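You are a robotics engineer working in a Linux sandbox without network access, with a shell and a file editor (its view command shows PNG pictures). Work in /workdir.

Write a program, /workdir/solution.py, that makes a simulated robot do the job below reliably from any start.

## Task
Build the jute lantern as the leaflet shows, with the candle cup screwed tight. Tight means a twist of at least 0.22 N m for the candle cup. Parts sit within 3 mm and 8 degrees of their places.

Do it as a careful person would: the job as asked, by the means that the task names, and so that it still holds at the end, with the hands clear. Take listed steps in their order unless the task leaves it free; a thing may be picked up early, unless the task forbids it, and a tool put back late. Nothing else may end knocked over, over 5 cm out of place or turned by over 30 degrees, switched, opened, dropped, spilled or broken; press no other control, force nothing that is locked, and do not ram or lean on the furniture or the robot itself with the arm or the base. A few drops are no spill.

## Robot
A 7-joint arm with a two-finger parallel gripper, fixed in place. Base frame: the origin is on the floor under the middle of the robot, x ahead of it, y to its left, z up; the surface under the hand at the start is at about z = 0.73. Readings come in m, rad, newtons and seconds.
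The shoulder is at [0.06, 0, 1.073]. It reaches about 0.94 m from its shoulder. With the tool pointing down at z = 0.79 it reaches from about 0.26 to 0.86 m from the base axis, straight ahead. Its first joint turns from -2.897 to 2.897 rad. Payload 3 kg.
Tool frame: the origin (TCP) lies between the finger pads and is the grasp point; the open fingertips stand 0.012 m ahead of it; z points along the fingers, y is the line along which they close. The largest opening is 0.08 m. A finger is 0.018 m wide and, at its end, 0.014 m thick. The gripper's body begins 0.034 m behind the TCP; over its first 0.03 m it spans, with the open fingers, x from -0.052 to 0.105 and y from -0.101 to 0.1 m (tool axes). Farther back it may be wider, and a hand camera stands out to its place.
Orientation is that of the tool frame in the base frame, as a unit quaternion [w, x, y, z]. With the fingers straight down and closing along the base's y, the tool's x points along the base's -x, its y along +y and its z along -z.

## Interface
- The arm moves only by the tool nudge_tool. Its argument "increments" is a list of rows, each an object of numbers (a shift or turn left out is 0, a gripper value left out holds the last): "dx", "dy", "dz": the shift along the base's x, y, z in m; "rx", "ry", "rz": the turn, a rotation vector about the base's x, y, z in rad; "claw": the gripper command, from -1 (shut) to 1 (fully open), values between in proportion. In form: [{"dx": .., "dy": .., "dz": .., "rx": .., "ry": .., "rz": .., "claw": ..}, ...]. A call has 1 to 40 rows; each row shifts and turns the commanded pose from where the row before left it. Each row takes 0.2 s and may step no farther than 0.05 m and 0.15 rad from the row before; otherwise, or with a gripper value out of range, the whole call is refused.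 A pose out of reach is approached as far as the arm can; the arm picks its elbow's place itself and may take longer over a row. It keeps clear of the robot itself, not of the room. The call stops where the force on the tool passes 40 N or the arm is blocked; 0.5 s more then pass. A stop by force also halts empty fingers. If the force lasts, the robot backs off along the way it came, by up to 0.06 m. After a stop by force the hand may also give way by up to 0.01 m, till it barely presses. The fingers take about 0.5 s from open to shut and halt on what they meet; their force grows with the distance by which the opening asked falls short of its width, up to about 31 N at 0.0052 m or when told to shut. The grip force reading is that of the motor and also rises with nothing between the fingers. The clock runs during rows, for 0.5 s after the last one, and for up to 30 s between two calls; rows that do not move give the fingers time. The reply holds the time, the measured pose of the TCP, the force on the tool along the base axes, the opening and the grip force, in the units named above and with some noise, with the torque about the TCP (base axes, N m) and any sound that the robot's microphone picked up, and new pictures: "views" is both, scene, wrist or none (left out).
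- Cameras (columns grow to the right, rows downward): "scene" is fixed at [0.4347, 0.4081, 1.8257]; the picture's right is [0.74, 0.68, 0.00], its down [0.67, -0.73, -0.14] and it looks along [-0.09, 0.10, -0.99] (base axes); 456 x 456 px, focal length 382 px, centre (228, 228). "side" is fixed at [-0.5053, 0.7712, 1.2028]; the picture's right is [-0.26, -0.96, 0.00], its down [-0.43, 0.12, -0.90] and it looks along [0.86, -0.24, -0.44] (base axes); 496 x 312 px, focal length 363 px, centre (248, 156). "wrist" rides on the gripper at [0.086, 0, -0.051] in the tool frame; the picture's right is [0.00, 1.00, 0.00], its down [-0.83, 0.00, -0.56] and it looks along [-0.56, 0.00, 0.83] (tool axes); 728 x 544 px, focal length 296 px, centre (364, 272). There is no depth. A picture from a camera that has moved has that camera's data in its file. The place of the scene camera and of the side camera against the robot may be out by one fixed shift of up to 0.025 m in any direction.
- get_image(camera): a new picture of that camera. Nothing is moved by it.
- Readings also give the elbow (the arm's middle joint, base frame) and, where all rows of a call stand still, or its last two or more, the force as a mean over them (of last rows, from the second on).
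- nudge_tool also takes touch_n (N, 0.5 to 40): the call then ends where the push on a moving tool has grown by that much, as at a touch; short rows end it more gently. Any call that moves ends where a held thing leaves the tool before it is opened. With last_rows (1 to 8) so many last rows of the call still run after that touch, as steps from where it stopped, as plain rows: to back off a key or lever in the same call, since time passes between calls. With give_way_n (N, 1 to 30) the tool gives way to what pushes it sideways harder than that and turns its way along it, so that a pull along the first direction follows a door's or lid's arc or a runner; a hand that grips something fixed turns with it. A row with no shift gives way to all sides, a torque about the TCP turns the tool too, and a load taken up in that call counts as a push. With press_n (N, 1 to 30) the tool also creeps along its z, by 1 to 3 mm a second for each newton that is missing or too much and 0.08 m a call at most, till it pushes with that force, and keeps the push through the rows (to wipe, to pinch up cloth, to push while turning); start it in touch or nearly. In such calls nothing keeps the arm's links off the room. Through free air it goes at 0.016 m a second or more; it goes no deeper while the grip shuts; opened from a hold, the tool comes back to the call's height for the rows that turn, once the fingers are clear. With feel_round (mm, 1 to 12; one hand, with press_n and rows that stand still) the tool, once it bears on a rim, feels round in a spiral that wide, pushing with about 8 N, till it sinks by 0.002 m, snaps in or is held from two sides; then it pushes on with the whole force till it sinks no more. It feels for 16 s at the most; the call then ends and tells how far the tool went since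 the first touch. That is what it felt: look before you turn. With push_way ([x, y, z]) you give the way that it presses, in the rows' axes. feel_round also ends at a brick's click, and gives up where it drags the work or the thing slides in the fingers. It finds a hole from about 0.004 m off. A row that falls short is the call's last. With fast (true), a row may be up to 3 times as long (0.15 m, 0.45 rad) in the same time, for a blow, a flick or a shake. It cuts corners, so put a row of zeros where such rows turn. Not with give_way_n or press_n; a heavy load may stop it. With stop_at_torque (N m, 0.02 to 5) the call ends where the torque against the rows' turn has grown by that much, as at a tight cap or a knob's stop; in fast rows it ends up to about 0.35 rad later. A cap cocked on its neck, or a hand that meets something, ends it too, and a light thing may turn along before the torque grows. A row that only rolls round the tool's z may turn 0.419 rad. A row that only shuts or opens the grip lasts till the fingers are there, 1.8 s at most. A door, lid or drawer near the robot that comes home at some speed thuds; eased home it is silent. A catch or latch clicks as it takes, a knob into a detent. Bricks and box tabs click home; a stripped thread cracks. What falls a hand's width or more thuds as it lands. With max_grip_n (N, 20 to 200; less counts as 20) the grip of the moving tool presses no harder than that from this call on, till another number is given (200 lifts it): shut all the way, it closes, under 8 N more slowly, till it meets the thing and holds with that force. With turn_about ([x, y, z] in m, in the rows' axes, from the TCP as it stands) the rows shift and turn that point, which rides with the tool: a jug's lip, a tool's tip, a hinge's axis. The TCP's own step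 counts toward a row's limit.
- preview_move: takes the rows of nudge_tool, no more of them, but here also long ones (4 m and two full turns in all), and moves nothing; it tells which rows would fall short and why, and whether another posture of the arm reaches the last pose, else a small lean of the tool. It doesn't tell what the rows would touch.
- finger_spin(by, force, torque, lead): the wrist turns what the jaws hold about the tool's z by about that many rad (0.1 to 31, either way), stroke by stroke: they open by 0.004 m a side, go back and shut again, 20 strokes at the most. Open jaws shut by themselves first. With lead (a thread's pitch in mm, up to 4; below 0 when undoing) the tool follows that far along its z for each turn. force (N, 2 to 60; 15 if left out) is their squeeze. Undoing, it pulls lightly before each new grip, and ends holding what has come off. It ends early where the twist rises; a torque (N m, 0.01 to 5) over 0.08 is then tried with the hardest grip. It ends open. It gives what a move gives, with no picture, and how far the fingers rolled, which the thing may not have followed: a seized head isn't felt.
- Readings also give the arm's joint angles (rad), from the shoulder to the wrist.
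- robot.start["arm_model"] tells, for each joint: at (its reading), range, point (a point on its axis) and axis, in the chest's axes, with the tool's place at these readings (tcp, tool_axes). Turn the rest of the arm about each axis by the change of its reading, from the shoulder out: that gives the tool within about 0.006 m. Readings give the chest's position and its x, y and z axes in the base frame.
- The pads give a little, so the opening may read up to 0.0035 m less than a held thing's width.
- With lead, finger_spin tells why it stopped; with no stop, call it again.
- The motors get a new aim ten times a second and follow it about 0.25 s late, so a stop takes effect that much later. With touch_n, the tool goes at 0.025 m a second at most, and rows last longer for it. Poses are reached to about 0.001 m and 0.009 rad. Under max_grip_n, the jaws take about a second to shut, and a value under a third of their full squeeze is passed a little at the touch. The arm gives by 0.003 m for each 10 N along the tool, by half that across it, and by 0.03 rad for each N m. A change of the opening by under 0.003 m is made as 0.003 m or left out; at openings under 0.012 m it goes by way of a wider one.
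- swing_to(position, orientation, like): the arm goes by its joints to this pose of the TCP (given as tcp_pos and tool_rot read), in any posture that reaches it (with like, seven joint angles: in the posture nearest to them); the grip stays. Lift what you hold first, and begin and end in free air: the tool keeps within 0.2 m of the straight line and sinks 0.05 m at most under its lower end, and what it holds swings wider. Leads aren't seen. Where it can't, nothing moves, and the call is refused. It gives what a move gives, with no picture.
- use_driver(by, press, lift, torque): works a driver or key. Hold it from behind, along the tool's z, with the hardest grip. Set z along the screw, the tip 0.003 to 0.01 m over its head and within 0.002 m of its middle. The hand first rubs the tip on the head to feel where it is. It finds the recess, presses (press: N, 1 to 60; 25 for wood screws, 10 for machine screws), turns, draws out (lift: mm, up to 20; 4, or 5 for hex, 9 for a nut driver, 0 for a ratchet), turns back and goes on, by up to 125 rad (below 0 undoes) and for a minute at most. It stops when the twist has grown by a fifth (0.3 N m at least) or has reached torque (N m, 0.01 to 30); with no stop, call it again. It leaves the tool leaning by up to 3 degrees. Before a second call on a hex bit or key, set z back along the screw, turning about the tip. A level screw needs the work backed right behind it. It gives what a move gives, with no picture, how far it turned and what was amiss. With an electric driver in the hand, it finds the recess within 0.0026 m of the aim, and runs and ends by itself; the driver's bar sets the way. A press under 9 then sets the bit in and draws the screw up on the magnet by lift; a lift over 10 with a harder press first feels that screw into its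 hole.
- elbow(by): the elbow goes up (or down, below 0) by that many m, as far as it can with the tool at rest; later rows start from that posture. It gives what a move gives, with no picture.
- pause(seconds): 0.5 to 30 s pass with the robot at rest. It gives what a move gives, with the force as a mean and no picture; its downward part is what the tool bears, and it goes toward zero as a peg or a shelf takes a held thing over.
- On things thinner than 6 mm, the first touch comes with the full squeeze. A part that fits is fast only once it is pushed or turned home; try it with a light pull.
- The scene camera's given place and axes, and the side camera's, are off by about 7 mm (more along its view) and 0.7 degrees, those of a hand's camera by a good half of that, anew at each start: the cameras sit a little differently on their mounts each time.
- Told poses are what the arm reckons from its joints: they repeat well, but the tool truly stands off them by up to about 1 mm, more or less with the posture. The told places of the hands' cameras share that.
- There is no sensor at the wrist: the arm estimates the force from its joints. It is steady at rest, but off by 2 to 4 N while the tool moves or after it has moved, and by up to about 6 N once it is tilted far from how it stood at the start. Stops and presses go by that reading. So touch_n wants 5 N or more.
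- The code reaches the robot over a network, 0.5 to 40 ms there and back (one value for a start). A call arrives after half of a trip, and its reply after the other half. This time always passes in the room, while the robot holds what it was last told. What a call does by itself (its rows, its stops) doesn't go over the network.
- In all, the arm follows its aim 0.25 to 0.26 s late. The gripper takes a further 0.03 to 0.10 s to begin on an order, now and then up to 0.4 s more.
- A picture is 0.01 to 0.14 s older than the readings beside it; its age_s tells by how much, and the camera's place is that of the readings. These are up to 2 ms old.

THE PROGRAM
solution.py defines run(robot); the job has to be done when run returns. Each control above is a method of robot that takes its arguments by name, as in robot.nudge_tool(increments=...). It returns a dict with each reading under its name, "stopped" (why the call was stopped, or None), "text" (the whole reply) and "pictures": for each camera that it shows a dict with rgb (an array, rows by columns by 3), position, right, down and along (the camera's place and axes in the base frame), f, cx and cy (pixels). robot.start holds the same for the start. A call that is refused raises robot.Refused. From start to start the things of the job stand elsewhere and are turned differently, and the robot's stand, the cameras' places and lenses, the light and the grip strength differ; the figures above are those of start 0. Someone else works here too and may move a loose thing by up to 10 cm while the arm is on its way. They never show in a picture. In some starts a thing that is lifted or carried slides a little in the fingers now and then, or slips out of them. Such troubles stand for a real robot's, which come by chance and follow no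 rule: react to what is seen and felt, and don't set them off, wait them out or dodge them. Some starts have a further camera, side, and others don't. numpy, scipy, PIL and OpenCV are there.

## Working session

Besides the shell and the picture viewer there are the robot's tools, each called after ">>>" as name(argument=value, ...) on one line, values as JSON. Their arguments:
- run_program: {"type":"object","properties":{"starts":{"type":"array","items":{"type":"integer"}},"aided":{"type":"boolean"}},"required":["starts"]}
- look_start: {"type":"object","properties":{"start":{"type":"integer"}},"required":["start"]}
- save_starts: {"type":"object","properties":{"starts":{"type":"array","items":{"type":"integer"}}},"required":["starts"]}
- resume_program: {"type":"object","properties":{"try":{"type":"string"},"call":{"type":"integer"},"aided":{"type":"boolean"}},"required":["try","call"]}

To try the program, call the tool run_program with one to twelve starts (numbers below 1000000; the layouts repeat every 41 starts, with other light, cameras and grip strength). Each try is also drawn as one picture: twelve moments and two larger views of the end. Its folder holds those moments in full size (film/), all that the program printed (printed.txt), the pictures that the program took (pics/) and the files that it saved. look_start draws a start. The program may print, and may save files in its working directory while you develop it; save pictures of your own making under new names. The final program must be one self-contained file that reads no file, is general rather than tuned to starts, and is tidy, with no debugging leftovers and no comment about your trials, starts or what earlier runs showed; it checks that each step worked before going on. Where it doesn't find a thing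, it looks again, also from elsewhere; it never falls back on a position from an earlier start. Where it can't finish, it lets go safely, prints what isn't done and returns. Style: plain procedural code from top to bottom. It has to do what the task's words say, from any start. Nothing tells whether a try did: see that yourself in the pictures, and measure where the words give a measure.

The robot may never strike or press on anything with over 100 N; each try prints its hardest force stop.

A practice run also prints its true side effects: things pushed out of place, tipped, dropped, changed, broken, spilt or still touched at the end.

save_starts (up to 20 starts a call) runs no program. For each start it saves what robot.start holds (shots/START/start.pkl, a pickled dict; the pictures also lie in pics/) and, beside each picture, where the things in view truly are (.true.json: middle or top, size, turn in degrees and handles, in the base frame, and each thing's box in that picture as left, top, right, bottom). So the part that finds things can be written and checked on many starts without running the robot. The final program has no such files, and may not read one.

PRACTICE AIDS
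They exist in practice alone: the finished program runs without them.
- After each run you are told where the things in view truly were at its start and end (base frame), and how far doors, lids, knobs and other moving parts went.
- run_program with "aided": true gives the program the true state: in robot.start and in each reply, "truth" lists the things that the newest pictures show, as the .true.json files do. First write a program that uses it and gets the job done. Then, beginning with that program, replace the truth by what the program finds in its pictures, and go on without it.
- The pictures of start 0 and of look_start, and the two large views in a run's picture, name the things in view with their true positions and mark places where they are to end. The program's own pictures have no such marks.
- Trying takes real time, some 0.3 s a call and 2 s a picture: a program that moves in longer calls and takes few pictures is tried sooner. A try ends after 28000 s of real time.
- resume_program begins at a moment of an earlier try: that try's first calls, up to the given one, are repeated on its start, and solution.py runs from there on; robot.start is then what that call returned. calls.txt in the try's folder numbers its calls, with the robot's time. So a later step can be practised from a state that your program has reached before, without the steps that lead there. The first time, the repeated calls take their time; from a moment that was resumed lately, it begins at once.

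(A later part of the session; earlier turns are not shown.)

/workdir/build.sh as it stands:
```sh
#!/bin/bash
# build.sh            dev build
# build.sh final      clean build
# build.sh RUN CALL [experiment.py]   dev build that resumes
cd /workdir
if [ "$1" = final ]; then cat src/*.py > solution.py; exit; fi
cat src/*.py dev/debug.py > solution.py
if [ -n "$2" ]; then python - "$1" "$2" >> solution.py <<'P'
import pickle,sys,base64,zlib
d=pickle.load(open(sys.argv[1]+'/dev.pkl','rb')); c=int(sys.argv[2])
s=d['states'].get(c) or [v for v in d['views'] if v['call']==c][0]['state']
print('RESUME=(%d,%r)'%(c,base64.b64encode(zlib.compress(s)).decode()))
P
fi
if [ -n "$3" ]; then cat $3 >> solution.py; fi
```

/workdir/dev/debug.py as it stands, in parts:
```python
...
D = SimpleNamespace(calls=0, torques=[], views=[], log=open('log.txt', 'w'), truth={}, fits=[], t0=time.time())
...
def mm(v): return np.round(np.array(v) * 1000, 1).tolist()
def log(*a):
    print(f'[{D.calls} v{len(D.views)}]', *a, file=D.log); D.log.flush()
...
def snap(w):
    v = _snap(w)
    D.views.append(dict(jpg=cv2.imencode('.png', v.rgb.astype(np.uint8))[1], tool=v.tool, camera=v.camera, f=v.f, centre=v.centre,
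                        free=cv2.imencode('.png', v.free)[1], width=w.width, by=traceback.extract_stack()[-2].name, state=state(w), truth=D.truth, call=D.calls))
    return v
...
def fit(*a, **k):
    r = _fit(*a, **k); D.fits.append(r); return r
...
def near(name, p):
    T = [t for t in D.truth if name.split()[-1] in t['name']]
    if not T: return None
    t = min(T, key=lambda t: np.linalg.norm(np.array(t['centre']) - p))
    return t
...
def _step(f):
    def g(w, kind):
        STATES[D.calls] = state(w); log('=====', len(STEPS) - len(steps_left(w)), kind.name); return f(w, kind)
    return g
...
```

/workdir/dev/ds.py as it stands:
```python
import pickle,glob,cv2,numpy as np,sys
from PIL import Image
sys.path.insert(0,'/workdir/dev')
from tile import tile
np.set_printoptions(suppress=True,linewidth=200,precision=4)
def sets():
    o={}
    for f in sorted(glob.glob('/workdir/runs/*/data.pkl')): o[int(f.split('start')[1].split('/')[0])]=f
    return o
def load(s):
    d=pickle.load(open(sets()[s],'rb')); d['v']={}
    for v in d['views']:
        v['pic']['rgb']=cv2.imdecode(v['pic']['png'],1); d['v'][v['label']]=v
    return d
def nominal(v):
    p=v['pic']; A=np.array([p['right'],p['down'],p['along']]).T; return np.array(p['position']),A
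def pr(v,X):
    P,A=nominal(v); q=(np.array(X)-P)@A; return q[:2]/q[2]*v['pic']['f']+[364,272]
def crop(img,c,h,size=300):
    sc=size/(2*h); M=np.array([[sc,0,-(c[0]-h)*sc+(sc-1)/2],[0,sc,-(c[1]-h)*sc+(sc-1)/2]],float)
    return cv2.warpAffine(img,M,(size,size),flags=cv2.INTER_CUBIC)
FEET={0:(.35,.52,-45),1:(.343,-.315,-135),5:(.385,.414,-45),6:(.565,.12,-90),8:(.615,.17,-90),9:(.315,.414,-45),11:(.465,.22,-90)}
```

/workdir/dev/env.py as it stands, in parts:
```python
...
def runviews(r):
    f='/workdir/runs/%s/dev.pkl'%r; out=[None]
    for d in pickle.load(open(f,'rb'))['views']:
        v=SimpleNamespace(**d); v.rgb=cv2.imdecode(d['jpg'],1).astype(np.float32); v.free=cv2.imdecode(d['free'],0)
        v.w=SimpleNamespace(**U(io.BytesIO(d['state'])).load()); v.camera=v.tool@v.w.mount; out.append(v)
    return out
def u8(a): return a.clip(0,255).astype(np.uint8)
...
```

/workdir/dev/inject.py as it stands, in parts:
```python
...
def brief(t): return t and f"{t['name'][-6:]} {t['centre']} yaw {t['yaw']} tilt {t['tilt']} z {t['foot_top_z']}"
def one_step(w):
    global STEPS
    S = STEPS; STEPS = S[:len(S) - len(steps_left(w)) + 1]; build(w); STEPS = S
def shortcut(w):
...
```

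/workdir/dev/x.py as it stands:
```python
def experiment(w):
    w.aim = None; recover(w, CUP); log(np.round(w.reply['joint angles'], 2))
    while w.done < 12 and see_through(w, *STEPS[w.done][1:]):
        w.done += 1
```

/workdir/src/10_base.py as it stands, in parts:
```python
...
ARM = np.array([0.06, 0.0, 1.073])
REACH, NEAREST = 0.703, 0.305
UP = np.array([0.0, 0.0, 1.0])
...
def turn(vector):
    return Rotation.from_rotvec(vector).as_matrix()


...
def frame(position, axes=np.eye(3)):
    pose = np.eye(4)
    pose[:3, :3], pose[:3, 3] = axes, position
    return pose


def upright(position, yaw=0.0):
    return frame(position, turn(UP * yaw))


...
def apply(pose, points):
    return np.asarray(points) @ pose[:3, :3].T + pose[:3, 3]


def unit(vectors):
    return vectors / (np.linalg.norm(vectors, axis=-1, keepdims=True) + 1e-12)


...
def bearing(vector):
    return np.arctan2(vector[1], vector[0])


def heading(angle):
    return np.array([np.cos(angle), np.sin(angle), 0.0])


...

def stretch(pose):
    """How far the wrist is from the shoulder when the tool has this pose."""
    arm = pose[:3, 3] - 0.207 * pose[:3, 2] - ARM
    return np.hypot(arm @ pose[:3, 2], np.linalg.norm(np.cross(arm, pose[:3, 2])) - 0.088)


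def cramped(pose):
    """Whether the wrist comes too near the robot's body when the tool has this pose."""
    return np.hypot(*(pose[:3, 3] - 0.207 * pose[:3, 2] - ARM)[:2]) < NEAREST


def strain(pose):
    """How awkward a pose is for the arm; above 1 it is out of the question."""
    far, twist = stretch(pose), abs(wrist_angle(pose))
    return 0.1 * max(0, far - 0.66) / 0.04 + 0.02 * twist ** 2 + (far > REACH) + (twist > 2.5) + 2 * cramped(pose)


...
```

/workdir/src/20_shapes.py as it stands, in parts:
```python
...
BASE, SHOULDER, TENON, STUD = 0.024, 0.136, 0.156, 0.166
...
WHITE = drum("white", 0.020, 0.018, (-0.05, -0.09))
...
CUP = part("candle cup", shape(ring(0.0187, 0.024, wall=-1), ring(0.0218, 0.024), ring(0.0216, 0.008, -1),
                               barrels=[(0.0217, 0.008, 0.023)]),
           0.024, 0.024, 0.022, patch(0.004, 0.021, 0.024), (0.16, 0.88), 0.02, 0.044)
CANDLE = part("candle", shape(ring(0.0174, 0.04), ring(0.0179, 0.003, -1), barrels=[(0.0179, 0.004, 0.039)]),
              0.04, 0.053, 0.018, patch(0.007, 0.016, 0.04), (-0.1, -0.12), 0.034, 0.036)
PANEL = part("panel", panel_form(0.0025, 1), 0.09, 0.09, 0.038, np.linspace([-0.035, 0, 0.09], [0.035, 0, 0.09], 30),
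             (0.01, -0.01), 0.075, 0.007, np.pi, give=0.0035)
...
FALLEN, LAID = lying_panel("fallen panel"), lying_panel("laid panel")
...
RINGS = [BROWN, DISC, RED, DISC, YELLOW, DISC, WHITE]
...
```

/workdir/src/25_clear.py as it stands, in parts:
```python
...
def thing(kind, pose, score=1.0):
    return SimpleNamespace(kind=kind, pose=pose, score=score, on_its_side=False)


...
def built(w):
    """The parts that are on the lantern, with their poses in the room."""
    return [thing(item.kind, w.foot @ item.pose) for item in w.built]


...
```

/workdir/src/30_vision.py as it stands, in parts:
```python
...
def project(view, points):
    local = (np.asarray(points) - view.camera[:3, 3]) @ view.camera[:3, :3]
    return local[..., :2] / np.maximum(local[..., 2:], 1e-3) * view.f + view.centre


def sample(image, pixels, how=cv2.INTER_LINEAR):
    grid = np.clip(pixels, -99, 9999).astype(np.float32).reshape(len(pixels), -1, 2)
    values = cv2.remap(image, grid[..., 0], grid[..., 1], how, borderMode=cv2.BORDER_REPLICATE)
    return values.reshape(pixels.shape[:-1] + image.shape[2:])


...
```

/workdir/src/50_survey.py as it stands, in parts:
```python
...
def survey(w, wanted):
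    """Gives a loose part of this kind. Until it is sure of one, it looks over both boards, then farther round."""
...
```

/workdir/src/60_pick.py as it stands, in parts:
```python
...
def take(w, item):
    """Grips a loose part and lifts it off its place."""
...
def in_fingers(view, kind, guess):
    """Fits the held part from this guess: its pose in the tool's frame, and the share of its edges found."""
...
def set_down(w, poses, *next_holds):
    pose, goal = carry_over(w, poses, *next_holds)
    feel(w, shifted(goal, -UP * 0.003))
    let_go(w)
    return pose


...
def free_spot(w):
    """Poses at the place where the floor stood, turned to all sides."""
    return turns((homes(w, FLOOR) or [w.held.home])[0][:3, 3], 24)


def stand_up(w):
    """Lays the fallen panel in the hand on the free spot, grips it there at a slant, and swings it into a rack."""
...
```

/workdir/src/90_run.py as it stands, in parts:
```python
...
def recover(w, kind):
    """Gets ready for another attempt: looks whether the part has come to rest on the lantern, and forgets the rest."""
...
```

View /workdir/dev_a.png

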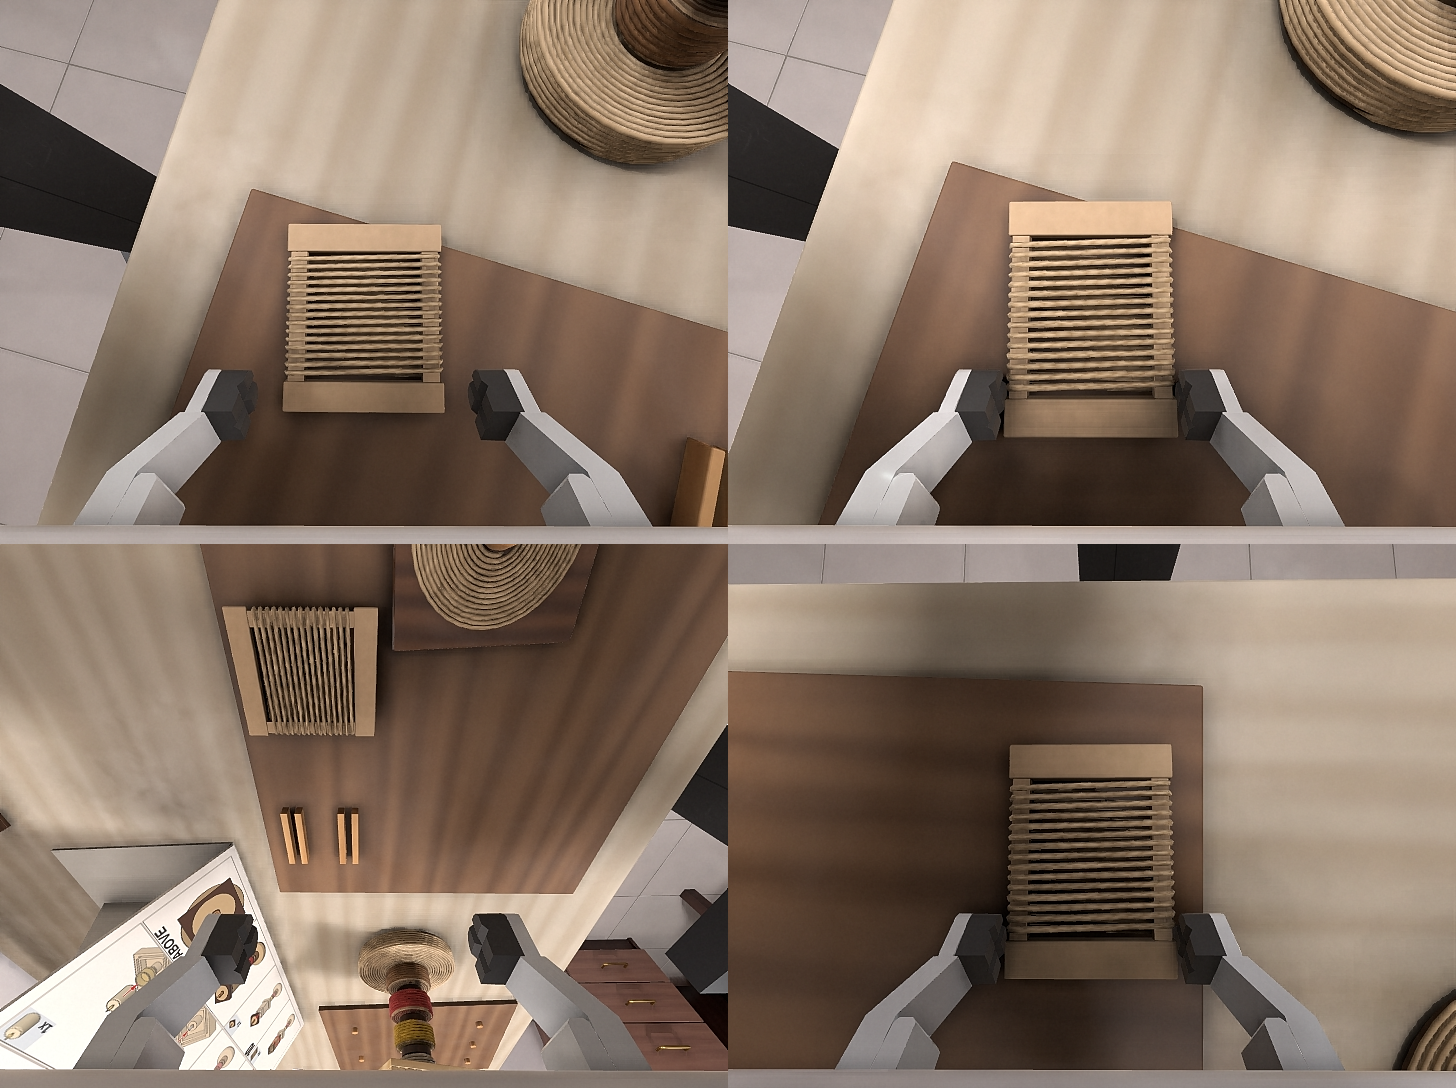

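```bash
cd /workdir && python - <<'E'
def sub(p,a,b):
    s=open(p).read(); assert s.count(a)==1,(p,a,s.count(a)); open(p,'w').write(s.replace(a,b))
B='src/10_base.py'
sub(B,'''def stretch(pose):
    """How far the wrist is from the shoulder when the tool has this pose."""
    arm = pose[:3, 3] - 0.207 * pose[:3, 2] - ARM
    return np.hypot(arm @ pose[:3, 2], np.linalg.norm(np.cross(arm, pose[:3, 2])) - 0.088)
''','''def to_wrist(pose):
    """The way from the shoulder to the wrist when the tool has this pose."""
    arm = pose[:3, 3] - 0.207 * pose[:3, 2] - ARM
    return arm - 0.088 * unit(arm - (arm @ pose[:3, 2]) * pose[:3, 2])


def stretch(pose):
    return np.linalg.norm(to_wrist(pose))


def wrist_bend(pose):
    """The angle of the last joint but one when the tool has this pose and the elbow is up."""
    arm, far = to_wrist(pose), stretch(pose)
    forearm = np.arccos(arm[2] / far) + np.arccos(min(1, (far ** 2 + 0.393 ** 2 - 0.327 ** 2) / (2 * far * 0.393))) + 0.21
    return np.pi - forearm - np.arctan2(pose[:3, 2] @ heading(bearing(arm)), -pose[2, 2])
''')
sub(B,'''    return 0.1 * max(0, far - 0.66) / 0.04 + 0.02 * twist ** 2 + (far > REACH) + (twist > 2.5) + 2 * cramped(pose)''',
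'''    barred = (far > REACH, twist > 2.5, cramped(pose), wrist_bend(pose) < -0.45)
    return 0.1 * max(0, far - 0.66) / 0.04 + 0.02 * twist ** 2 + np.dot(barred, [1, 1, 2, 2])''')
E
cat dev/inject.py > dev/x.py; cat >> dev/x.py <<'E'
_insert = insert
def insert(w, goal, *a):
    if w.held.kind is LAID:
        v = snap(w); pose = v.tool @ w.held.pose; seen, e = in_fingers(v, LAID, w.held.pose)
        s2, e2 = fit([v], LAID.form, pose, [.002, .002, .002, .02, .1, .03], (6, 5, 3, 2, 1.5, 1, 1))
        t = near('panel', pose[:3, 3]); bot = lambda P: apply(P, [-0.045, 0, 0.0035]); n = pose[:3, 2]
        log('BEFORE', 'centre err', mm((np.array(t['centre']) - apply(pose, UP * .0035)) @ pose[:3, :3]), 'tilt', t['tilt'], 'seen bottom %.1f e %.2f / %.1f e %.2f' % (1000 * (bot(v.tool @ seen) - bot(pose)) @ n, e, 1000 * (bot(s2) - bot(pose)) @ n, e2), 'w', w.width, w.reply['finger_force'], 'bend %.2f' % wrist_bend(goal))
        _insert(w, goal, *a); snap(w); log('IN', brief(near('panel', pose[:3, 3]))); return
    _insert(w, goal, *a)
def build(w):
    global shows
    D.w = w
    one_step(w); h = BASE
    for k in RINGS: w.built.append(thing(k, upright(UP * h))); h += k.height
    _s = shows; shows = lambda w, v, k, p: k is WHITE or _s(w, v, k, p)
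    one_step(w)
    w.fixed += [i for i in w.loose if i.kind in (CUP, CANDLE)] if 0 else [i for i in w.loose if i.kind is CUP or i.kind is CANDLE]
    w.built += [thing(CUP, upright(UP * TENON)), thing(CANDLE, upright(UP * (TENON + .0115)))]; w.tight = True
    for k in range(4):
        try:
            log('CYCLE', k)
            take(w, survey(w, PANEL))
            P = free_spot(w)[k * 3::6]
            pose = set_down(w, [pose @ frame([0, -0.038, 0], turn([-0.45, 0, 0])) for pose in P])
            take(w, thing(FALLEN, pose @ np.linalg.inv(frame([0, -0.045, 0], turn([-0.45, 0, 0]))) @ upright([0, 0, 0], np.pi / 2)))
            it = stand_up(w); snap(w); log('AFTER', brief(near('panel', it.pose[:3, 3])), mm(it.pose[:3, 3]))
            w.loose.insert(0, it)
        except Trouble as e:
            log('SETBACK', e); recover(w, PANEL)
        w.loose.sort(key=lambda i: i.score)
        one_step(w)
        if len(w.built) > 13: break
E
./build.sh "" "" dev/x.py
```

```text
(no output)
```

>>> run_program(starts=[15,5,8,12], aided=true)

```text
start 15: the program ran to its end; ended at 0 s after 0 calls; force stops 0; side effects: none; picture: runs/059_start15/film.png
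truly, at the start (base frame, m): wound drum middle [0.59, 0.279, 0.749], turned 46.0 degrees; walnut disc middle [0.495, 0.362, 0.743], turned 178.0 degrees; wound drum middle [0.574, 0.435, 0.749], turned -110.0 degrees; walnut disc middle [0.492, 0.43, 0.743], turned 11.0 degrees; wound drum middle [0.695, 0.395, 0.748], turned -61.0 degrees; walnut disc middle [0.508, 0.304, 0.743], turned -143.0 degrees; wound drum middle [0.585, 0.357, 0.747], turned -87.0 degrees; slotted lantern floor middle [0.507, -0.059, 0.748], turned 178.0 degrees; battery candle middle [0.519, -0.149, 0.764], turned 122.0 degrees; wound shade panel middle [0.664, -0.105, 0.783], turned -92.0 degrees; wound shade panel middle [0.714, -0.107, 0.783], turned -92.0 degrees; wound shade panel middle [0.66, -0.245, 0.783], turned -92.0 degrees; wound shade panel middle [0.71, -0.247, 0.783], turned -92.0 degrees; lantern roof middle [0.573, -0.315, 0.756], turned -179.0 degrees; candle cup middle [0.619, -0.116, 0.75], turned -104.0 degrees; shade board middle [0.577, -0.173, 0.739], turned -92.0 degrees
truly, at the end (base frame, m): wound drum middle [0.59, 0.279, 0.749], turned 46.0 degrees; walnut disc middle [0.495, 0.362, 0.743], turned 178.0 degrees; wound drum middle [0.574, 0.435, 0.749], turned -110.0 degrees; walnut disc middle [0.492, 0.43, 0.743], turned 11.0 degrees; wound drum middle [0.695, 0.395, 0.748], turned -61.0 degrees; walnut disc middle [0.508, 0.304, 0.743], turned -143.0 degrees; wound drum middle [0.585, 0.357, 0.747], turned -87.0 degrees; slotted lantern floor middle [0.507, -0.059, 0.748], turned 178.0 degrees; battery candle middle [0.519, -0.149, 0.764], turned 122.0 degrees; wound shade panel middle [0.664, -0.105, 0.783], turned -92.0 degrees; wound shade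 panel middle [0.714, -0.107, 0.783], turned -92.0 degrees; wound shade panel middle [0.66, -0.245, 0.783], turned -92.0 degrees; wound shade panel middle [0.71, -0.247, 0.783], turned -92.0 degrees; lantern roof middle [0.573, -0.315, 0.756], turned -179.0 degrees; candle cup middle [0.619, -0.116, 0.75], turned -104.0 degrees; shade board middle [0.577, -0.173, 0.739], turned -92.0 degrees
in build
    one_step(w); h = BASE
    ~~~~~~~~^^^
RecursionError: maximum recursion depth exceeded

start 5: the program ran to its end; ended at 0 s after 0 calls; force stops 0; side effects: none; picture: runs/059_start5/film.png
truly, at the start (base frame, m): wound drum middle [0.274, 0.525, 0.749], turned 70.0 degrees; walnut disc middle [0.093, 0.529, 0.743], turned 94.0 degrees; wound drum middle [0.097, 0.692, 0.749], turned 74.0 degrees; walnut disc middle [0.158, 0.625, 0.743], turned 130.0 degrees; wound drum middle [0.243, 0.747, 0.746], turned 152.0 degrees; walnut disc middle [0.198, 0.484, 0.743], turned -125.0 degrees; wound drum middle [0.037, 0.57, 0.747], turned 113.0 degrees; slotted lantern floor middle [0.454, 0.16, 0.748], turned -47.0 degrees; battery candle middle [0.493, 0.249, 0.764], turned 36.0 degrees; wound shade panel middle [0.596, 0.279, 0.783], turned -47.0 degrees; wound shade panel middle [0.633, 0.313, 0.783], turned -47.0 degrees; wound shade panel middle [0.692, 0.177, 0.783], turned -47.0 degrees; wound shade panel middle [0.728, 0.211, 0.783], turned -47.0 degrees; lantern roof middle [0.563, 0.043, 0.756], turned -47.0 degrees; candle cup middle [0.609, 0.149, 0.75], turned -19.0 degrees; lantern foot middle [0.385, 0.414, 0.813], turned -45.0 degrees
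truly, at the end (base frame, m): wound drum middle [0.274, 0.525, 0.749], turned 70.0 degrees; walnut disc middle [0.093, 0.529, 0.743], turned 94.0 degrees; wound drum middle [0.097, 0.692, 0.749], turned 74.0 degrees; walnut disc middle [0.158, 0.625, 0.743], turned 130.0 degrees; wound drum middle [0.243, 0.747, 0.746], turned 152.0 degrees; walnut disc middle [0.198, 0.484, 0.743], turned -125.0 degrees; wound drum middle [0.037, 0.57, 0.747], turned 113.0 degrees; slotted lantern floor middle [0.454, 0.16, 0.748], turned -47.0 degrees; battery candle middle [0.493, 0.249, 0.764], turned 36.0 degrees; wound shade panel middle [0.596, 0.279, 0.783], turned -47.0 degrees; wound shade panel middle [0.633, 0.313, 0.783], turned -47.0 degrees; wound shade panel middle [0.692, 0.177, 0.783], turned -47.0 degrees; wound shade panel middle [0.728, 0.211, 0.783], turned -47.0 degrees; lantern roof middle [0.563, 0.043, 0.756], turned -47.0 degrees; candle cup middle [0.609, 0.149, 0.75], turned -19.0 degrees; lantern foot middle [0.385, 0.414, 0.813], turned -45.0 degrees
in build
    one_step(w); h = BASE
    ~~~~~~~~^^^
RecursionError: maximum recursion depth exceeded

start 8: the program ran to its end; ended at 0 s after 0 calls; force stops 0; side effects: none; picture: runs/059_start8/film.png
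truly, at the start (base frame, m): wound drum middle [0.413, 0.423, 0.748], turned 157.0 degrees; walnut disc middle [0.503, 0.506, 0.743], turned 46.0 degrees; wound drum middle [0.613, 0.481, 0.749], turned 77.0 degrees; walnut disc middle [0.496, 0.592, 0.743], turned -32.0 degrees; wound drum middle [0.417, 0.608, 0.745], turned 141.0 degrees; walnut disc middle [0.574, 0.582, 0.743], turned -101.0 degrees; wound drum middle [0.561, 0.354, 0.747], turned 85.0 degrees; slotted lantern floor middle [0.465, -0.062, 0.748], turned -76.0 degrees; battery candle middle [0.579, -0.137, 0.764], turned 84.0 degrees; wound shade panel middle [0.66, -0.044, 0.783], turned -89.0 degrees; wound shade panel middle [0.71, -0.044, 0.783], turned -89.0 degrees; wound shade panel middle [0.662, -0.184, 0.783], turned -89.0 degrees; wound shade panel middle [0.712, -0.184, 0.783], turned -89.0 degrees; lantern roof middle [0.555, -0.254, 0.756], turned -96.0 degrees; candle cup middle [0.615, -0.015, 0.75], turned 108.0 degrees; lantern foot middle [0.615, 0.17, 0.813], turned -90.0 degrees
truly, at the end (base frame, m): wound drum middle [0.413, 0.423, 0.748], turned 157.0 degrees; walnut disc middle [0.503, 0.506, 0.743], turned 46.0 degrees; wound drum middle [0.613, 0.481, 0.749], turned 77.0 degrees; walnut disc middle [0.496, 0.592, 0.743], turned -32.0 degrees; wound drum middle [0.417, 0.608, 0.745], turned 141.0 degrees; walnut disc middle [0.574, 0.582, 0.743], turned -101.0 degrees; wound drum middle [0.561, 0.354, 0.747], turned 85.0 degrees; slotted lantern floor middle [0.465, -0.062, 0.748], turned -76.0 degrees; battery candle middle [0.579, -0.137, 0.764], turned 84.0 degrees; wound shade panel middle [0.66, -0.044, 0.783], turned -89.0 degrees; wound shade panel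 middle [0.71, -0.044, 0.783], turned -89.0 degrees; wound shade panel middle [0.662, -0.184, 0.783], turned -89.0 degrees; wound shade panel middle [0.712, -0.184, 0.783], turned -89.0 degrees; lantern roof middle [0.555, -0.254, 0.756], turned -96.0 degrees; candle cup middle [0.615, -0.015, 0.75], turned 108.0 degrees; lantern foot middle [0.615, 0.17, 0.813], turned -90.0 degrees
in build
    one_step(w); h = BASE
    ~~~~~~~~^^^
RecursionError: maximum recursion depth exceeded

start 12: the program ran to its end; ended at 0 s after 0 calls; force stops 0; side effects: none; picture: runs/059_start12/film.png
truly, at the start (base frame, m): wound drum middle [0.66, 0.392, 0.749], turned -30.0 degrees; walnut disc middle [0.52, 0.515, 0.743], turned -114.0 degrees; wound drum middle [0.556, 0.582, 0.749], turned 2.0 degrees; walnut disc middle [0.584, 0.485, 0.743], turned -28.0 degrees; wound drum middle [0.473, 0.591, 0.748], turned -114.0 degrees; walnut disc middle [0.5, 0.342, 0.743], turned -105.0 degrees; wound drum middle [0.558, 0.399, 0.747], turned -16.0 degrees; slotted lantern floor middle [0.562, -0.01, 0.748], turned -115.0 degrees; battery candle middle [0.57, -0.243, 0.764], turned 146.0 degrees; wound shade panel middle [0.676, -0.059, 0.783], turned -94.0 degrees; wound shade panel middle [0.726, -0.063, 0.783], turned -94.0 degrees; wound shade panel middle [0.666, -0.199, 0.783], turned -94.0 degrees; wound shade panel middle [0.716, -0.203, 0.783], turned -94.0 degrees; lantern roof middle [0.46, -0.172, 0.756], turned -100.0 degrees; candle cup middle [0.605, -0.125, 0.75], turned -173.0 degrees; shade board middle [0.586, -0.123, 0.739], turned -94.0 degrees
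truly, at the end (base frame, m): wound drum middle [0.66, 0.392, 0.749], turned -30.0 degrees; walnut disc middle [0.52, 0.515, 0.743], turned -114.0 degrees; wound drum middle [0.556, 0.582, 0.749], turned 2.0 degrees; walnut disc middle [0.584, 0.485, 0.743], turned -28.0 degrees; wound drum middle [0.473, 0.591, 0.748], turned -114.0 degrees; walnut disc middle [0.5, 0.342, 0.743], turned -105.0 degrees; wound drum middle [0.558, 0.399, 0.747], turned -16.0 degrees; slotted lantern floor middle [0.562, -0.01, 0.748], turned -115.0 degrees; battery candle middle [0.57, -0.243, 0.764], turned 146.0 degrees; wound shade panel middle [0.676, -0.059, 0.783], turned -94.0 degrees; wound shade panel middle [0.726, -0.063, 0.783], turned -94.0 degrees; wound shade panel middle [0.666, -0.199, 0.783], turned -94.0 degrees; wound shade panel middle [0.716, -0.203, 0.783], turned -94.0 degrees; lantern roof middle [0.46, -0.172, 0.756], turned -100.0 degrees; candle cup middle [0.605, -0.125, 0.75], turned -173.0 degrees; shade board middle [0.586, -0.123, 0.739], turned -94.0 degrees
in build
    one_step(w); h = BASE
    ~~~~~~~~^^^
RecursionError: maximum recursion depth exceeded
```

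```bash
cd /workdir && sed -i 's/^def one_step(w):/_build = build\ndef one_step(w):/; s/+ 1\]; build(w); STEPS = S/+ 1]; _build(w); STEPS = S/' dev/inject.py dev/x.py && sed -i "s/log('=====', len(STEPS) - len(steps_left(w)), kind.name)/log('=====', w.found + len(w.built) + w.tight, kind.name)/" dev/debug.py && grep -n "_build" dev/x.py && ./build.sh "" "" dev/x.py
```

```text
19:_build = build
22:    S = STEPS; STEPS = S[:len(S) - len(steps_left(w)) + 1]; _build(w); STEPS = S
```

>>> run_program(starts=[15,5,8], aided=true)

```text
start 15: the program ran to its end; ended at 1634 s after 750 calls; force stops 1, the hardest at 40 N; side effects: none; picture: runs/060_start15/film.png
truly, at the start (base frame, m): wound drum middle [0.59, 0.279, 0.749], turned 46.0 degrees; walnut disc middle [0.495, 0.362, 0.743], turned 178.0 degrees; wound drum middle [0.574, 0.435, 0.749], turned -110.0 degrees; walnut disc middle [0.492, 0.43, 0.743], turned 11.0 degrees; wound drum middle [0.695, 0.395, 0.748], turned -61.0 degrees; walnut disc middle [0.508, 0.304, 0.743], turned -143.0 degrees; wound drum middle [0.585, 0.357, 0.747], turned -87.0 degrees; slotted lantern floor middle [0.507, -0.059, 0.748], turned 178.0 degrees; battery candle middle [0.519, -0.149, 0.764], turned 122.0 degrees; wound shade panel middle [0.664, -0.105, 0.783], turned -92.0 degrees; wound shade panel middle [0.714, -0.107, 0.783], turned -92.0 degrees; wound shade panel middle [0.66, -0.245, 0.783], turned -92.0 degrees; wound shade panel middle [0.71, -0.247, 0.783], turned -92.0 degrees; lantern roof middle [0.573, -0.315, 0.756], turned -179.0 degrees; candle cup middle [0.619, -0.116, 0.75], turned -104.0 degrees; shade board middle [0.577, -0.173, 0.739], turned -92.0 degrees
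truly, at the end (base frame, m): wound drum middle [0.59, 0.279, 0.749], turned 46.0 degrees; walnut disc middle [0.495, 0.362, 0.743], turned 178.0 degrees; wound drum middle [0.574, 0.435, 0.749], turned -110.0 degrees; walnut disc middle [0.492, 0.43, 0.743], turned 11.0 degrees; wound drum middle [0.695, 0.395, 0.748], turned -61.0 degrees; walnut disc middle [0.508, 0.304, 0.743], turned -143.0 degrees; wound drum middle [0.585, 0.357, 0.747], turned -87.0 degrees; slotted lantern floor middle [0.615, 0.12, 0.874], turned -174.0 degrees; battery candle middle [0.549, -0.155, 0.764], turned 124.0 degrees; wound shade panel middle [0.572, 0.116, 0.915], turned -84.0 degrees; wound shade panel middle [0.657, 0.125, 0.915], turned -84.0 degrees; wound shade panel middle [0.704, -0.247, 0.783], turned 91.0 degrees; wound shade panel middle [0.638, -0.246, 0.751], turned 91.0 degrees; lantern roof middle [0.609, -0.319, 0.756], turned -177.0 degrees; candle cup middle [0.649, -0.118, 0.75], turned -102.0 degrees; shade board middle [0.612, -0.176, 0.739], turned -89.0 degrees
Setback: the fingers did not close on the panel.
Setback: the fingers touched something beside the panel.
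Setback: the fingers did not close on the panel.
Setback: the fingers did not close on the panel.
Setback: the fingers touched something beside the panel.
Setback: the fingers did not close on the panel.
Setback: the fingers did not close on the panel.
Setback: the fingers did not close on the panel.
Setback: the fingers touched something beside the panel.
Setback: the fingers touched something beside the panel.
Setback: the fingers touched something beside the panel.
Setback: the fingers touched something beside the panel.
Setback: the fingers touched something beside the panel.
Setback: the fingers touched something beside the panel.
Setback: the fingers touched something beside the panel.
Setback: the fingers touched something beside the panel.
Not done: slot in the panel, slot in the panel, put on the roof.

start 5: the program ran to its end; ended at 2246 s after 1000 calls; force stops 0; side effects: none; picture: runs/060_start5/film.png
truly, at the start (base frame, m): wound drum middle [0.274, 0.525, 0.749], turned 70.0 degrees; walnut disc middle [0.093, 0.529, 0.743], turned 94.0 degrees; wound drum middle [0.097, 0.692, 0.749], turned 74.0 degrees; walnut disc middle [0.158, 0.625, 0.743], turned 130.0 degrees; wound drum middle [0.243, 0.747, 0.746], turned 152.0 degrees; walnut disc middle [0.198, 0.484, 0.743], turned -125.0 degrees; wound drum middle [0.037, 0.57, 0.747], turned 113.0 degrees; slotted lantern floor middle [0.454, 0.16, 0.748], turned -47.0 degrees; battery candle middle [0.493, 0.249, 0.764], turned 36.0 degrees; wound shade panel middle [0.596, 0.279, 0.783], turned -47.0 degrees; wound shade panel middle [0.633, 0.313, 0.783], turned -47.0 degrees; wound shade panel middle [0.692, 0.177, 0.783], turned -47.0 degrees; wound shade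 panel middle [0.728, 0.211, 0.783], turned -47.0 degrees; lantern roof middle [0.563, 0.043, 0.756], turned -47.0 degrees; candle cup middle [0.609, 0.149, 0.75], turned -19.0 degrees; lantern foot middle [0.385, 0.414, 0.813], turned -45.0 degrees
truly, at the end (base frame, m): wound drum middle [0.274, 0.525, 0.749], turned 70.0 degrees; walnut disc middle [0.093, 0.529, 0.743], turned 94.0 degrees; wound drum middle [0.097, 0.692, 0.749], turned 74.0 degrees; walnut disc middle [0.158, 0.625, 0.743], turned 130.0 degrees; wound drum middle [0.243, 0.747, 0.746], turned 152.0 degrees; walnut disc middle [0.198, 0.484, 0.743], turned -125.0 degrees; wound drum middle [0.037, 0.57, 0.747], turned 113.0 degrees; slotted lantern floor middle [0.385, 0.414, 0.874], turned -47.0 degrees; battery candle middle [0.498, 0.256, 0.764], turned 34.0 degrees; wound shade panel middle [0.354, 0.446, 0.915], turned 43.0 degrees; wound shade panel middle [0.449, 0.149, 0.742], turned 77.0 degrees; wound shade panel middle [0.351, 0.383, 0.915], turned -47.0 degrees; wound shade panel middle [0.414, 0.442, 0.916], turned -47.0 degrees; lantern roof middle [0.566, 0.05, 0.756], turned -48.0 degrees; candle cup middle [0.614, 0.153, 0.75], turned -20.0 degrees; lantern foot middle [0.385, 0.414, 0.813], turned -45.0 degrees
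Setback: the panel does not look right from close by.
Setback: the panel is not where it was seen.
Setback: the hand has no room to take the panel.
Setback: the hand has no room to take the panel.
Setback: the hand has no room to take the laid panel.
Setback: the panel does not look right from close by.
Setback: the hand has no room to take the laid panel.
Setback: the panel does not look right from close by.
Setback: the panel does not look right from close by.
Setback: the hand has no room to take the laid panel.
Setback: the panel does not look right from close by.
Not done: slot in the panel, put on the roof.

start 8: the program ran to its end; ended at 825 s after 441 calls; force stops 0; side effects: none; picture: runs/060_start8/film.png
truly, at the start (base frame, m): wound drum middle [0.413, 0.423, 0.748], turned 157.0 degrees; walnut disc middle [0.503, 0.506, 0.743], turned 46.0 degrees; wound drum middle [0.613, 0.481, 0.749], turned 77.0 degrees; walnut disc middle [0.496, 0.592, 0.743], turned -32.0 degrees; wound drum middle [0.417, 0.608, 0.745], turned 141.0 degrees; walnut disc middle [0.574, 0.582, 0.743], turned -101.0 degrees; wound drum middle [0.561, 0.354, 0.747], turned 85.0 degrees; slotted lantern floor middle [0.465, -0.062, 0.748], turned -76.0 degrees; battery candle middle [0.579, -0.137, 0.764], turned 84.0 degrees; wound shade panel middle [0.66, -0.044, 0.783], turned -89.0 degrees; wound shade panel middle [0.71, -0.044, 0.783], turned -89.0 degrees; wound shade panel middle [0.662, -0.184, 0.783], turned -89.0 degrees; wound shade panel middle [0.712, -0.184, 0.783], turned -89.0 degrees; lantern roof middle [0.555, -0.254, 0.756], turned -96.0 degrees; candle cup middle [0.615, -0.015, 0.75], turned 108.0 degrees; lantern foot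 middle [0.615, 0.17, 0.813], turned -90.0 degrees
truly, at the end (base frame, m): wound drum middle [0.413, 0.423, 0.748], turned 157.0 degrees; walnut disc middle [0.503, 0.506, 0.743], turned 46.0 degrees; wound drum middle [0.613, 0.481, 0.749], turned 77.0 degrees; walnut disc middle [0.496, 0.592, 0.743], turned -32.0 degrees; wound drum middle [0.417, 0.608, 0.745], turned 141.0 degrees; walnut disc middle [0.574, 0.582, 0.743], turned -101.0 degrees; wound drum middle [0.561, 0.354, 0.747], turned 85.0 degrees; slotted lantern floor middle [0.615, 0.17, 0.874], turned -86.0 degrees; battery candle middle [0.589, -0.137, 0.764], turned 83.0 degrees; wound shade panel middle [0.613, 0.211, 0.915], turned -176.0 degrees; wound shade panel middle [0.658, 0.174, 0.915], turned -86.0 degrees; wound shade panel middle [0.618, 0.127, 0.915], turned -175.0 degrees; wound shade panel middle [0.572, 0.167, 0.915], turned -85.0 degrees; lantern roof middle [0.568, -0.255, 0.756], turned -96.0 degrees; candle cup middle [0.625, -0.014, 0.75], turned 109.0 degrees; lantern foot middle [0.615, 0.17, 0.813], turned -90.0 degrees
Not done: put on the roof.
```

```bash
cd /workdir && for s in 8 15 5; do echo "--- $s"; grep -E "CYCLE|BEFORE|IN |AFTER|SETBACK|HEARD|limit|SHORT|insert calls|examine (fallen|laid)|SIDE" runs/060_start$s/log.txt | sed -n '/CYCLE/,$p' | cut -c1-190 | head -38; done
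```

```text
--- 8
[74 v26] CYCLE 0
[98 v31] examine fallen panel e=0.72 at [463.9, -47.9, 737.6] lean 0.0 err [0.9, 0.1, -0.9] yaw 89.8 pitch 0 open 0.080 wrist 0.8 room 20.0
[114 v34] examine laid panel e=0.79 at [465.2, -60.6, 737.5] lean 0.0 err [0.2, 0.4, -1.0] yaw 89.7 pitch 40 open 0.080 wrist -1.7 room 9.899999618530273
[124 v36] BEFORE centre err [-1.8, -0.2, 0.9] tilt 0 seen bottom 0.1 e 0.45 / 0.2 e 0.49 w 0.0621 19.5 bend -0.68
[126 v36] insert calls 2 off [-0.0, 0.3, 3.9] F [4.1, 0.1, -1.7]
[127 v37] IN  panel [0.662, -0.184, 0.783] yaw 91.0 tilt 0 z [0.738, 0.828]
[130 v38] AFTER  panel [0.661, -0.184, 0.783] yaw 91.0 tilt 1 z [0.738, 0.828] [662.4, -183.9, 738.0]
[154 v43] insert calls 2 off [-0.0, 0.0, 2.5] F [0.9, 0.6, 5.5]
[158 v44] CYCLE 1
[181 v49] examine fallen panel e=0.77 at [474.4, -53.8, 737.4] lean 0.0 err [0.4, 0.2, -1.1] yaw -89.7 pitch 0 open 0.080 wrist 0.1 room 12.300000190734863
[197 v52] examine laid panel e=0.78 at [464.5, -60.5, 737.5] lean 0.0 err [0.5, 0.5, -1.0] yaw 89.8 pitch 40 open 0.080 wrist -1.6 room 10.399999618530273
[207 v54] BEFORE centre err [-0.8, -0.8, 0.8] tilt 0 seen bottom 0.3 e 0.44 / 1.1 e 0.46 w 0.0621 19.8 bend -0.81
[209 v54] insert calls 2 off [0.2, 0.3, 3.2] F [1.4, -1.3, -1.8]
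[210 v55] IN  panel [0.66, -0.045, 0.783] yaw 91.0 tilt 0 z [0.738, 0.828]
[213 v56] AFTER  panel [0.657, -0.045, 0.783] yaw 91.0 tilt 3 z [0.738, 0.828] [660.7, -43.9, 738.0]
[237 v61] insert calls 2 off [-0.4, 0.6, 2.4] F [2.9, 2.2, 2.5]
[241 v62] CYCLE 2
[264 v67] examine fallen panel e=0.73 at [480.0, -62.5, 737.6] lean 0.0 err [0.0, 0.5, -0.9] yaw -89.6 pitch 0 open 0.080 wrist -0.7 room 20.0
[282 v70] examine laid panel e=0.77 at [465.4, -59.9, 737.8] lean 0.0 err [0.4, 1.1, -0.7] yaw 89.8 pitch 40 open 0.080 wrist -1.6 room 10.600000381469727
[292 v72] BEFORE centre err [-0.8, 1.6, 0.1] tilt 180 seen bottom 1.0 e 0.56 / 2.0 e 0.59 w 0.0621 19.5 bend 2.00
[294 v72] insert calls 2 off [0.2, 0.3, 3.6] F [3.1, 2.1, -0.4]
[295 v73] IN  panel [0.656, -0.046, 0.783] yaw -89.0 tilt 180 z [0.738, 0.828]
[297 v73] follow SHORT [-29.5, -0.9, -23.4] at [676.6, -44.8, 823.3] j [-0.05  1.34  0.    0.54 -0.06  2.12 -3.21] 
[297 v73] SETBACK the arm did not get where it was sent
[336 v83] insert calls 2 off [0.7, 0.2, 3.0] F [1.3, 1.5, 1.5]
[340 v84] CYCLE 3
[363 v89] examine fallen panel e=0.69 at [474.6, -52.8, 737.5] lean 0.0 err [0.6, 0.2, -1.0] yaw 89.9 pitch 0 open 0.080 wrist 0.1 room 13.100000381469727
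[381 v92] examine laid panel e=0.78 at [467.9, -62.1, 737.6] lean 0.0 err [-0.1, 0.9, -0.9] yaw -89.6 pitch 40 open 0.080 wrist -1.6 room 9.399999618530273
[391 v94] BEFORE centre err [-0.7, 1.0, 0.6] tilt 180 seen bottom -0.5 e 0.52 / 0.8 e 0.56 w 0.0624 17.6 bend 2.01
[393 v94] insert calls 2 off [0.3, -0.0, 3.5] F [3.3, 0.2, 0.6]
[394 v95] IN  panel [0.656, -0.045, 0.783] yaw -89.0 tilt 180 z [0.738, 0.828]
[396 v95] follow SHORT [-30.3, -0.5, -25.5] at [675.7, -44.6, 821.9] j [-0.01  1.43 -0.16  0.39  0.08  2.19 -3.25] 
[396 v95] SETBACK the arm did not get where it was sent
[435 v105] insert calls 2 off [0.2, 0.2, 3.1] F [0.8, -0.4, -0.1]
--- 15
[75 v26] CYCLE 0
[99 v31] examine fallen panel e=0.67 at [507.6, -45.2, 738.3] lean 0.0 err [0.6, -0.2, -0.2] yaw -89.5 pitch 0 open 0.080 wrist 0.8 room 13.199999809265137
[115 v34] examine laid panel e=0.72 at [507.6, -61.0, 738.2] lean 0.0 err [0.6, -0.0, -0.3] yaw -90.0 pitch 40 open 0.080 wrist 1.4 room 12.100000381469727
[125 v36] BEFORE centre err [-1.1, 0.1, -0.5] tilt 0 seen bottom -0.1 e 0.48 / 0.1 e 0.49 w 0.0627 16.5 bend -0.62
[127 v36] insert calls 2 off [0.3, -0.2, 2.6] F [0.3, 1.0, -0.1]
[128 v37] IN  panel [0.661, -0.245, 0.783] yaw 88.0 tilt 0 z [0.738, 0.828]
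[131 v38] AFTER  panel [0.654, -0.245, 0.783] yaw 88.0 tilt 9 z [0.738, 0.828] [660.3, -245.7, 738.0]
[155 v43] insert calls 2 off [-0.1, 0.1, 3.2] F [0.3, -1.6, 3.1]
[159 v44] CYCLE 1
[174 v47]   stop stopped in row 17: the force on the tool passed its limit at [0.511, -0.0637, 0.8055] [-0.2, -0.8, 2.8] 0.0054
[182 v49] examine fallen panel e=0.70 at [497.7, -49.2, 737.8] lean 0.0 err [-0.3, -0.2, -0.7] yaw 89.8 pitch 0 open 0.080 wrist -1.4 room 19.0
[200 v52] examine laid panel e=0.75 at [507.3, -57.5, 738.1] lean 0.0 err [0.3, 0.5, -0.4] yaw 89.6 pitch 40 open 0.080 wrist 1.4 room 10.100000381469727
[210 v54] BEFORE centre err [-0.8, 0.9, 0.0] tilt 1 seen bottom 0.1 e 0.51 / 0.6 e 0.55 w 0.0627 17.3 bend -0.63
[228 v54] insert calls 18 off [-4.6, -0.5, 2.5] F [1.4, -0.7, -0.6]
[229 v55] IN  panel [0.667, -0.244, 0.783] yaw 88.0 tilt 9 z [0.738, 0.828]
[232 v56] AFTER  panel [0.657, -0.245, 0.782] yaw 88.0 tilt 14 z [0.737, 0.827] [660.3, -245.7, 738.0]
[256 v61] insert calls 2 off [0.9, -0.1, 3.5] F [0.9, -0.5, 0.6]
[260 v62] CYCLE 2
[272 v64] SETBACK the fingers did not close on the panel
[303 v71] follow SHORT [0.3, 0.8, -9.7] at [684.9, -243.4, 1020.3] j [-0.53  0.43  0.18  1.62 -0.09  1.11 -1.87] 
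[452 v106] follow SHORT [1.8, 0.9, -9.8] at [686.2, -271.2, 1020.2] j [-0.42  0.46  0.01  1.57 -0.01  1.12 -1.96] 
[480 v113] follow SHORT [2.7, 1.2, -10.2] at [690.8, -272.7, 1019.8] j [-0.55  0.47  0.17  1.55 -0.08  1.12 -1.93] 
[507 v120] CYCLE 3
[519 v122] SETBACK the fingers touched something beside the panel
--- 5
[75 v26] CYCLE 0
[99 v31] examine fallen panel e=0.77 at [454.3, 174.0, 737.8] lean 0.0 err [0.3, 0.0, -0.7] yaw 89.5 pitch 0 open 0.080 wrist 0.3 room 9.899999618530273
[117 v34] examine laid panel e=0.80 at [454.3, 161.9, 737.5] lean 0.0 err [0.3, -0.1, -1.0] yaw 89.5 pitch 40 open 0.080 wrist -1.9 room 5.5
[127 v36] BEFORE centre err [-1.0, 0.3, 0.2] tilt 0 seen bottom 1.1 e 0.49 / 2.2 e 0.56 w 0.0633 16.7 bend -0.75
[149 v36] insert calls 22 off [-3.5, -3.3, 3.1] F [-0.2, -0.9, 0.4]
[150 v37] IN  panel [0.591, 0.274, 0.783] yaw 133.0 tilt 3 z [0.738, 0.828]
[153 v38] AFTER  panel [0.6, 0.283, 0.753] yaw 133.0 tilt 90 z [0.749, 0.756] [596.4, 279.2, 738.0]
[177 v43] insert calls 2 off [0.0, 0.0, 2.7] F [-1.2, -0.6, 1.9]
[181 v44] CYCLE 1
[204 v49] examine fallen panel e=0.79 at [463.9, 170.5, 737.8] lean 0.0 err [-0.1, 0.5, -0.7] yaw -89.7 pitch 0 open 0.080 wrist -0.4 room 20.0
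[222 v52] examine laid panel e=0.76 at [455.7, 160.7, 737.8] lean 0.0 err [-0.3, -0.3, -0.7] yaw 89.8 pitch 40 open 0.080 wrist -1.4 room 4.699999809265137
[232 v54] BEFORE centre err [-2.0, -0.3, -0.5] tilt 0 seen bottom 0.1 e 0.44 / 5.7 e 0.46 w 0.063 17.9 bend -0.74
[258 v54] SETBACK the laid panel does not go in
[306 v64] insert calls 2 off [0.2, 0.3, 2.1] F [-1.7, 0.7, 1.3]
[310 v65] CYCLE 2
[315 v67] examine fallen panel e=0.65 at [606.8, 285.5, 748.9] lean 0.0 err [-0.2, -0.5, -0.6] yaw 89.5 pitch 0 open 0.080 wrist -0.5 room 10.399999618530273
[327 v68] SETBACK the hand has no room to take the fallen panel
[506 v124] examine fallen panel e=0.74 at [455.3, 199.5, 743.7] lean 7.6 err [-0.6, -0.1, 0.2] yaw -89.8 pitch 0 open 0.080 wrist -1.3 room 14.300000190734863
[545 v133] examine fallen panel e=0.75 at [452.9, 160.5, 745.2] lean 0.0 err [-0.1, 0.5, -0.3] yaw -90.0 pitch 0 open 0.080 wrist 1.5 room 11.5
[563 v136] examine laid panel e=0.75 at [453.8, 159.0, 745.3] lean 0.0 err [-0.2, 0.0, -0.2] yaw -89.6 pitch 40 open 0.080 wrist 1.4 room 15.0
[573 v138] BEFORE centre err [-1.1, 1.2, 0.3] tilt 0 seen bottom 0.5 e 0.49 / 1.8 e 0.52 w 0.063 17.7 bend -0.76
[591 v138] insert calls 18 off [-3.3, -3.0, 3.4] F [-2.6, -0.5, -1.2]
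[592 v139] IN  panel [0.592, 0.275, 0.783] yaw 133.0 tilt 2 z [0.738, 0.828]
[624 v148] examine fallen panel e=0.73 at [613.7, 297.7, 748.8] lean 0.0 err [-0.3, -0.3, -0.7] yaw -89.7 pitch 0 open 0.080 wrist -0.7 room 6.699999809265137
[665 v157] examine fallen panel e=0.78 at [455.5, 159.5, 745.4] lean 0.0 err [-0.5, -0.5, -0.1] yaw 90.0 pitch 0 open 0.080 wrist 1.5 room 13.0
[683 v160] examine laid panel e=0.72 at [453.4, 159.7, 745.4] lean 0.0 err [0.4, -0.3, -0.1] yaw 89.9 pitch 40 open 0.080 wrist 1.4 room 15.199999809265137
[693 v162] BEFORE centre err [-1.2, -0.3, -0.2] tilt 0 seen bottom 0.6 e 0.47 / 1.2 e 0.48 w 0.0635 17.3 bend -0.74
[711 v162] insert calls 18 off [-2.9, -3.4, 3.5] F [-2.6, 0.2, 0.5]
[712 v163] IN  panel [0.593, 0.275, 0.783] yaw 133.0 tilt 2 z [0.738, 0.828]
[722 v165] CYCLE 3
[740 v171] examine fallen panel e=0.82 at [556.7, 237.9, 738.0] lean 0.0 err [-0.3, -0.1, -0.5] yaw 89.6 pitch 0 open 0.080 wrist -0.4 room 5.800000190734863
[762 v174] examine fallen panel e=0.59 at [446.0, 150.1, 737.8] lean 0.0 err [-0.0, 0.1, -0.7] yaw 89.7 pitch 0 open 0.080 wrist -1.5 room 7.599999904632568
[768 v174] SETBACK the fingers touched something beside the fallen panel
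[793 v181] examine fallen panel e=0.70 at [424.1, 186.1, 745.6] lean 0.0 err [0.1, 0.1, 0.1] yaw -89.9 pitch 0 open 0.080 wrist -0.5 room 20.0
[813 v184] examine laid panel e=0.72 at [452.3, 161.1, 745.2] lean 0.0 err [0.3, 0.1, -0.3] yaw 89.8 pitch 40 open 0.080 wrist -1.6 room 7.300000190734863
[823 v186] BEFORE centre err [-1.4, 0.8, -0.1] tilt 179 seen bottom 0.6 e 0.46 / 2.1 e 0.50 w 0.0635 15.9 bend -0.74
[837 v186] insert calls 14 off [-2.7, -2.1, 3.5] F [-1.9, -0.4, 2.8]
[838 v187] IN  panel [0.592, 0.276, 0.783] yaw 133.0 tilt 178 z [0.738, 0.828]
```

```bash
cd /workdir && cat > dev/t_top.py <<'E'
import sys; sys.path.insert(0,'dev')
from env import *
import re,pickle
C=[]
for r in ['060_start8','060_start15','060_start5','057_start56']:
    V=runviews(r); L=open('runs/%s/log.txt'%r).read().split('\n'); cur=[]
    for l in L:
        m=re.search(r'v(\d+)\] examine (fallen|laid) panel',l)
        if m:
            if m.group(2)=='fallen': cur=[]
            i=int(m.group(1)); it=V[i+1].w.taken[-1] if V[i+1].by=='take' else None
            if it is not None: cur.append((m.group(2),V[i-1],V[i],it.pose))
        m=re.search(r'BEFORE.*tilt (\d+)',l)
        if m:
            k,a,b,pose=cur[-1]
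            if int(m.group(1))>90: pose=pose@upright([0,0,0],np.pi)
            C.append((r,a,b,pose,int(m.group(1))>90))
ims=[]
for r,a,b,pose,wrong in C:
    xs,ys=np.meshgrid(np.arange(-0.042,0.042,0.0004),np.arange(0.05,-0.05,-0.0004))
    P=np.dstack([ys,-xs,0*xs+0.006])
    im=u8(sample(a.rgb,project(a,apply(pose,P)),cv2.INTER_CUBIC)).copy()
    if wrong: cv2.circle(im,(8,8),6,(255,0,0),-1)
    ims.append(im)
ims+= [ims[0]*0]*(-len(ims)%6)
cv2.imwrite('dev_a.png',np.vstack([np.hstack(ims[i:i+6]) for i in range(0,len(ims),6)])[...,::-1])
pickle.dump([(r,[SimpleNamespace(rgb=v.rgb,camera=v.camera,f=v.f,centre=v.centre,free=v.free) for v in (a,b)],pose) for r,a,b,pose,_ in C],open('dev/tops.pkl','wb'))
E
python dev/t_top.py
```

```text
(no output)
```

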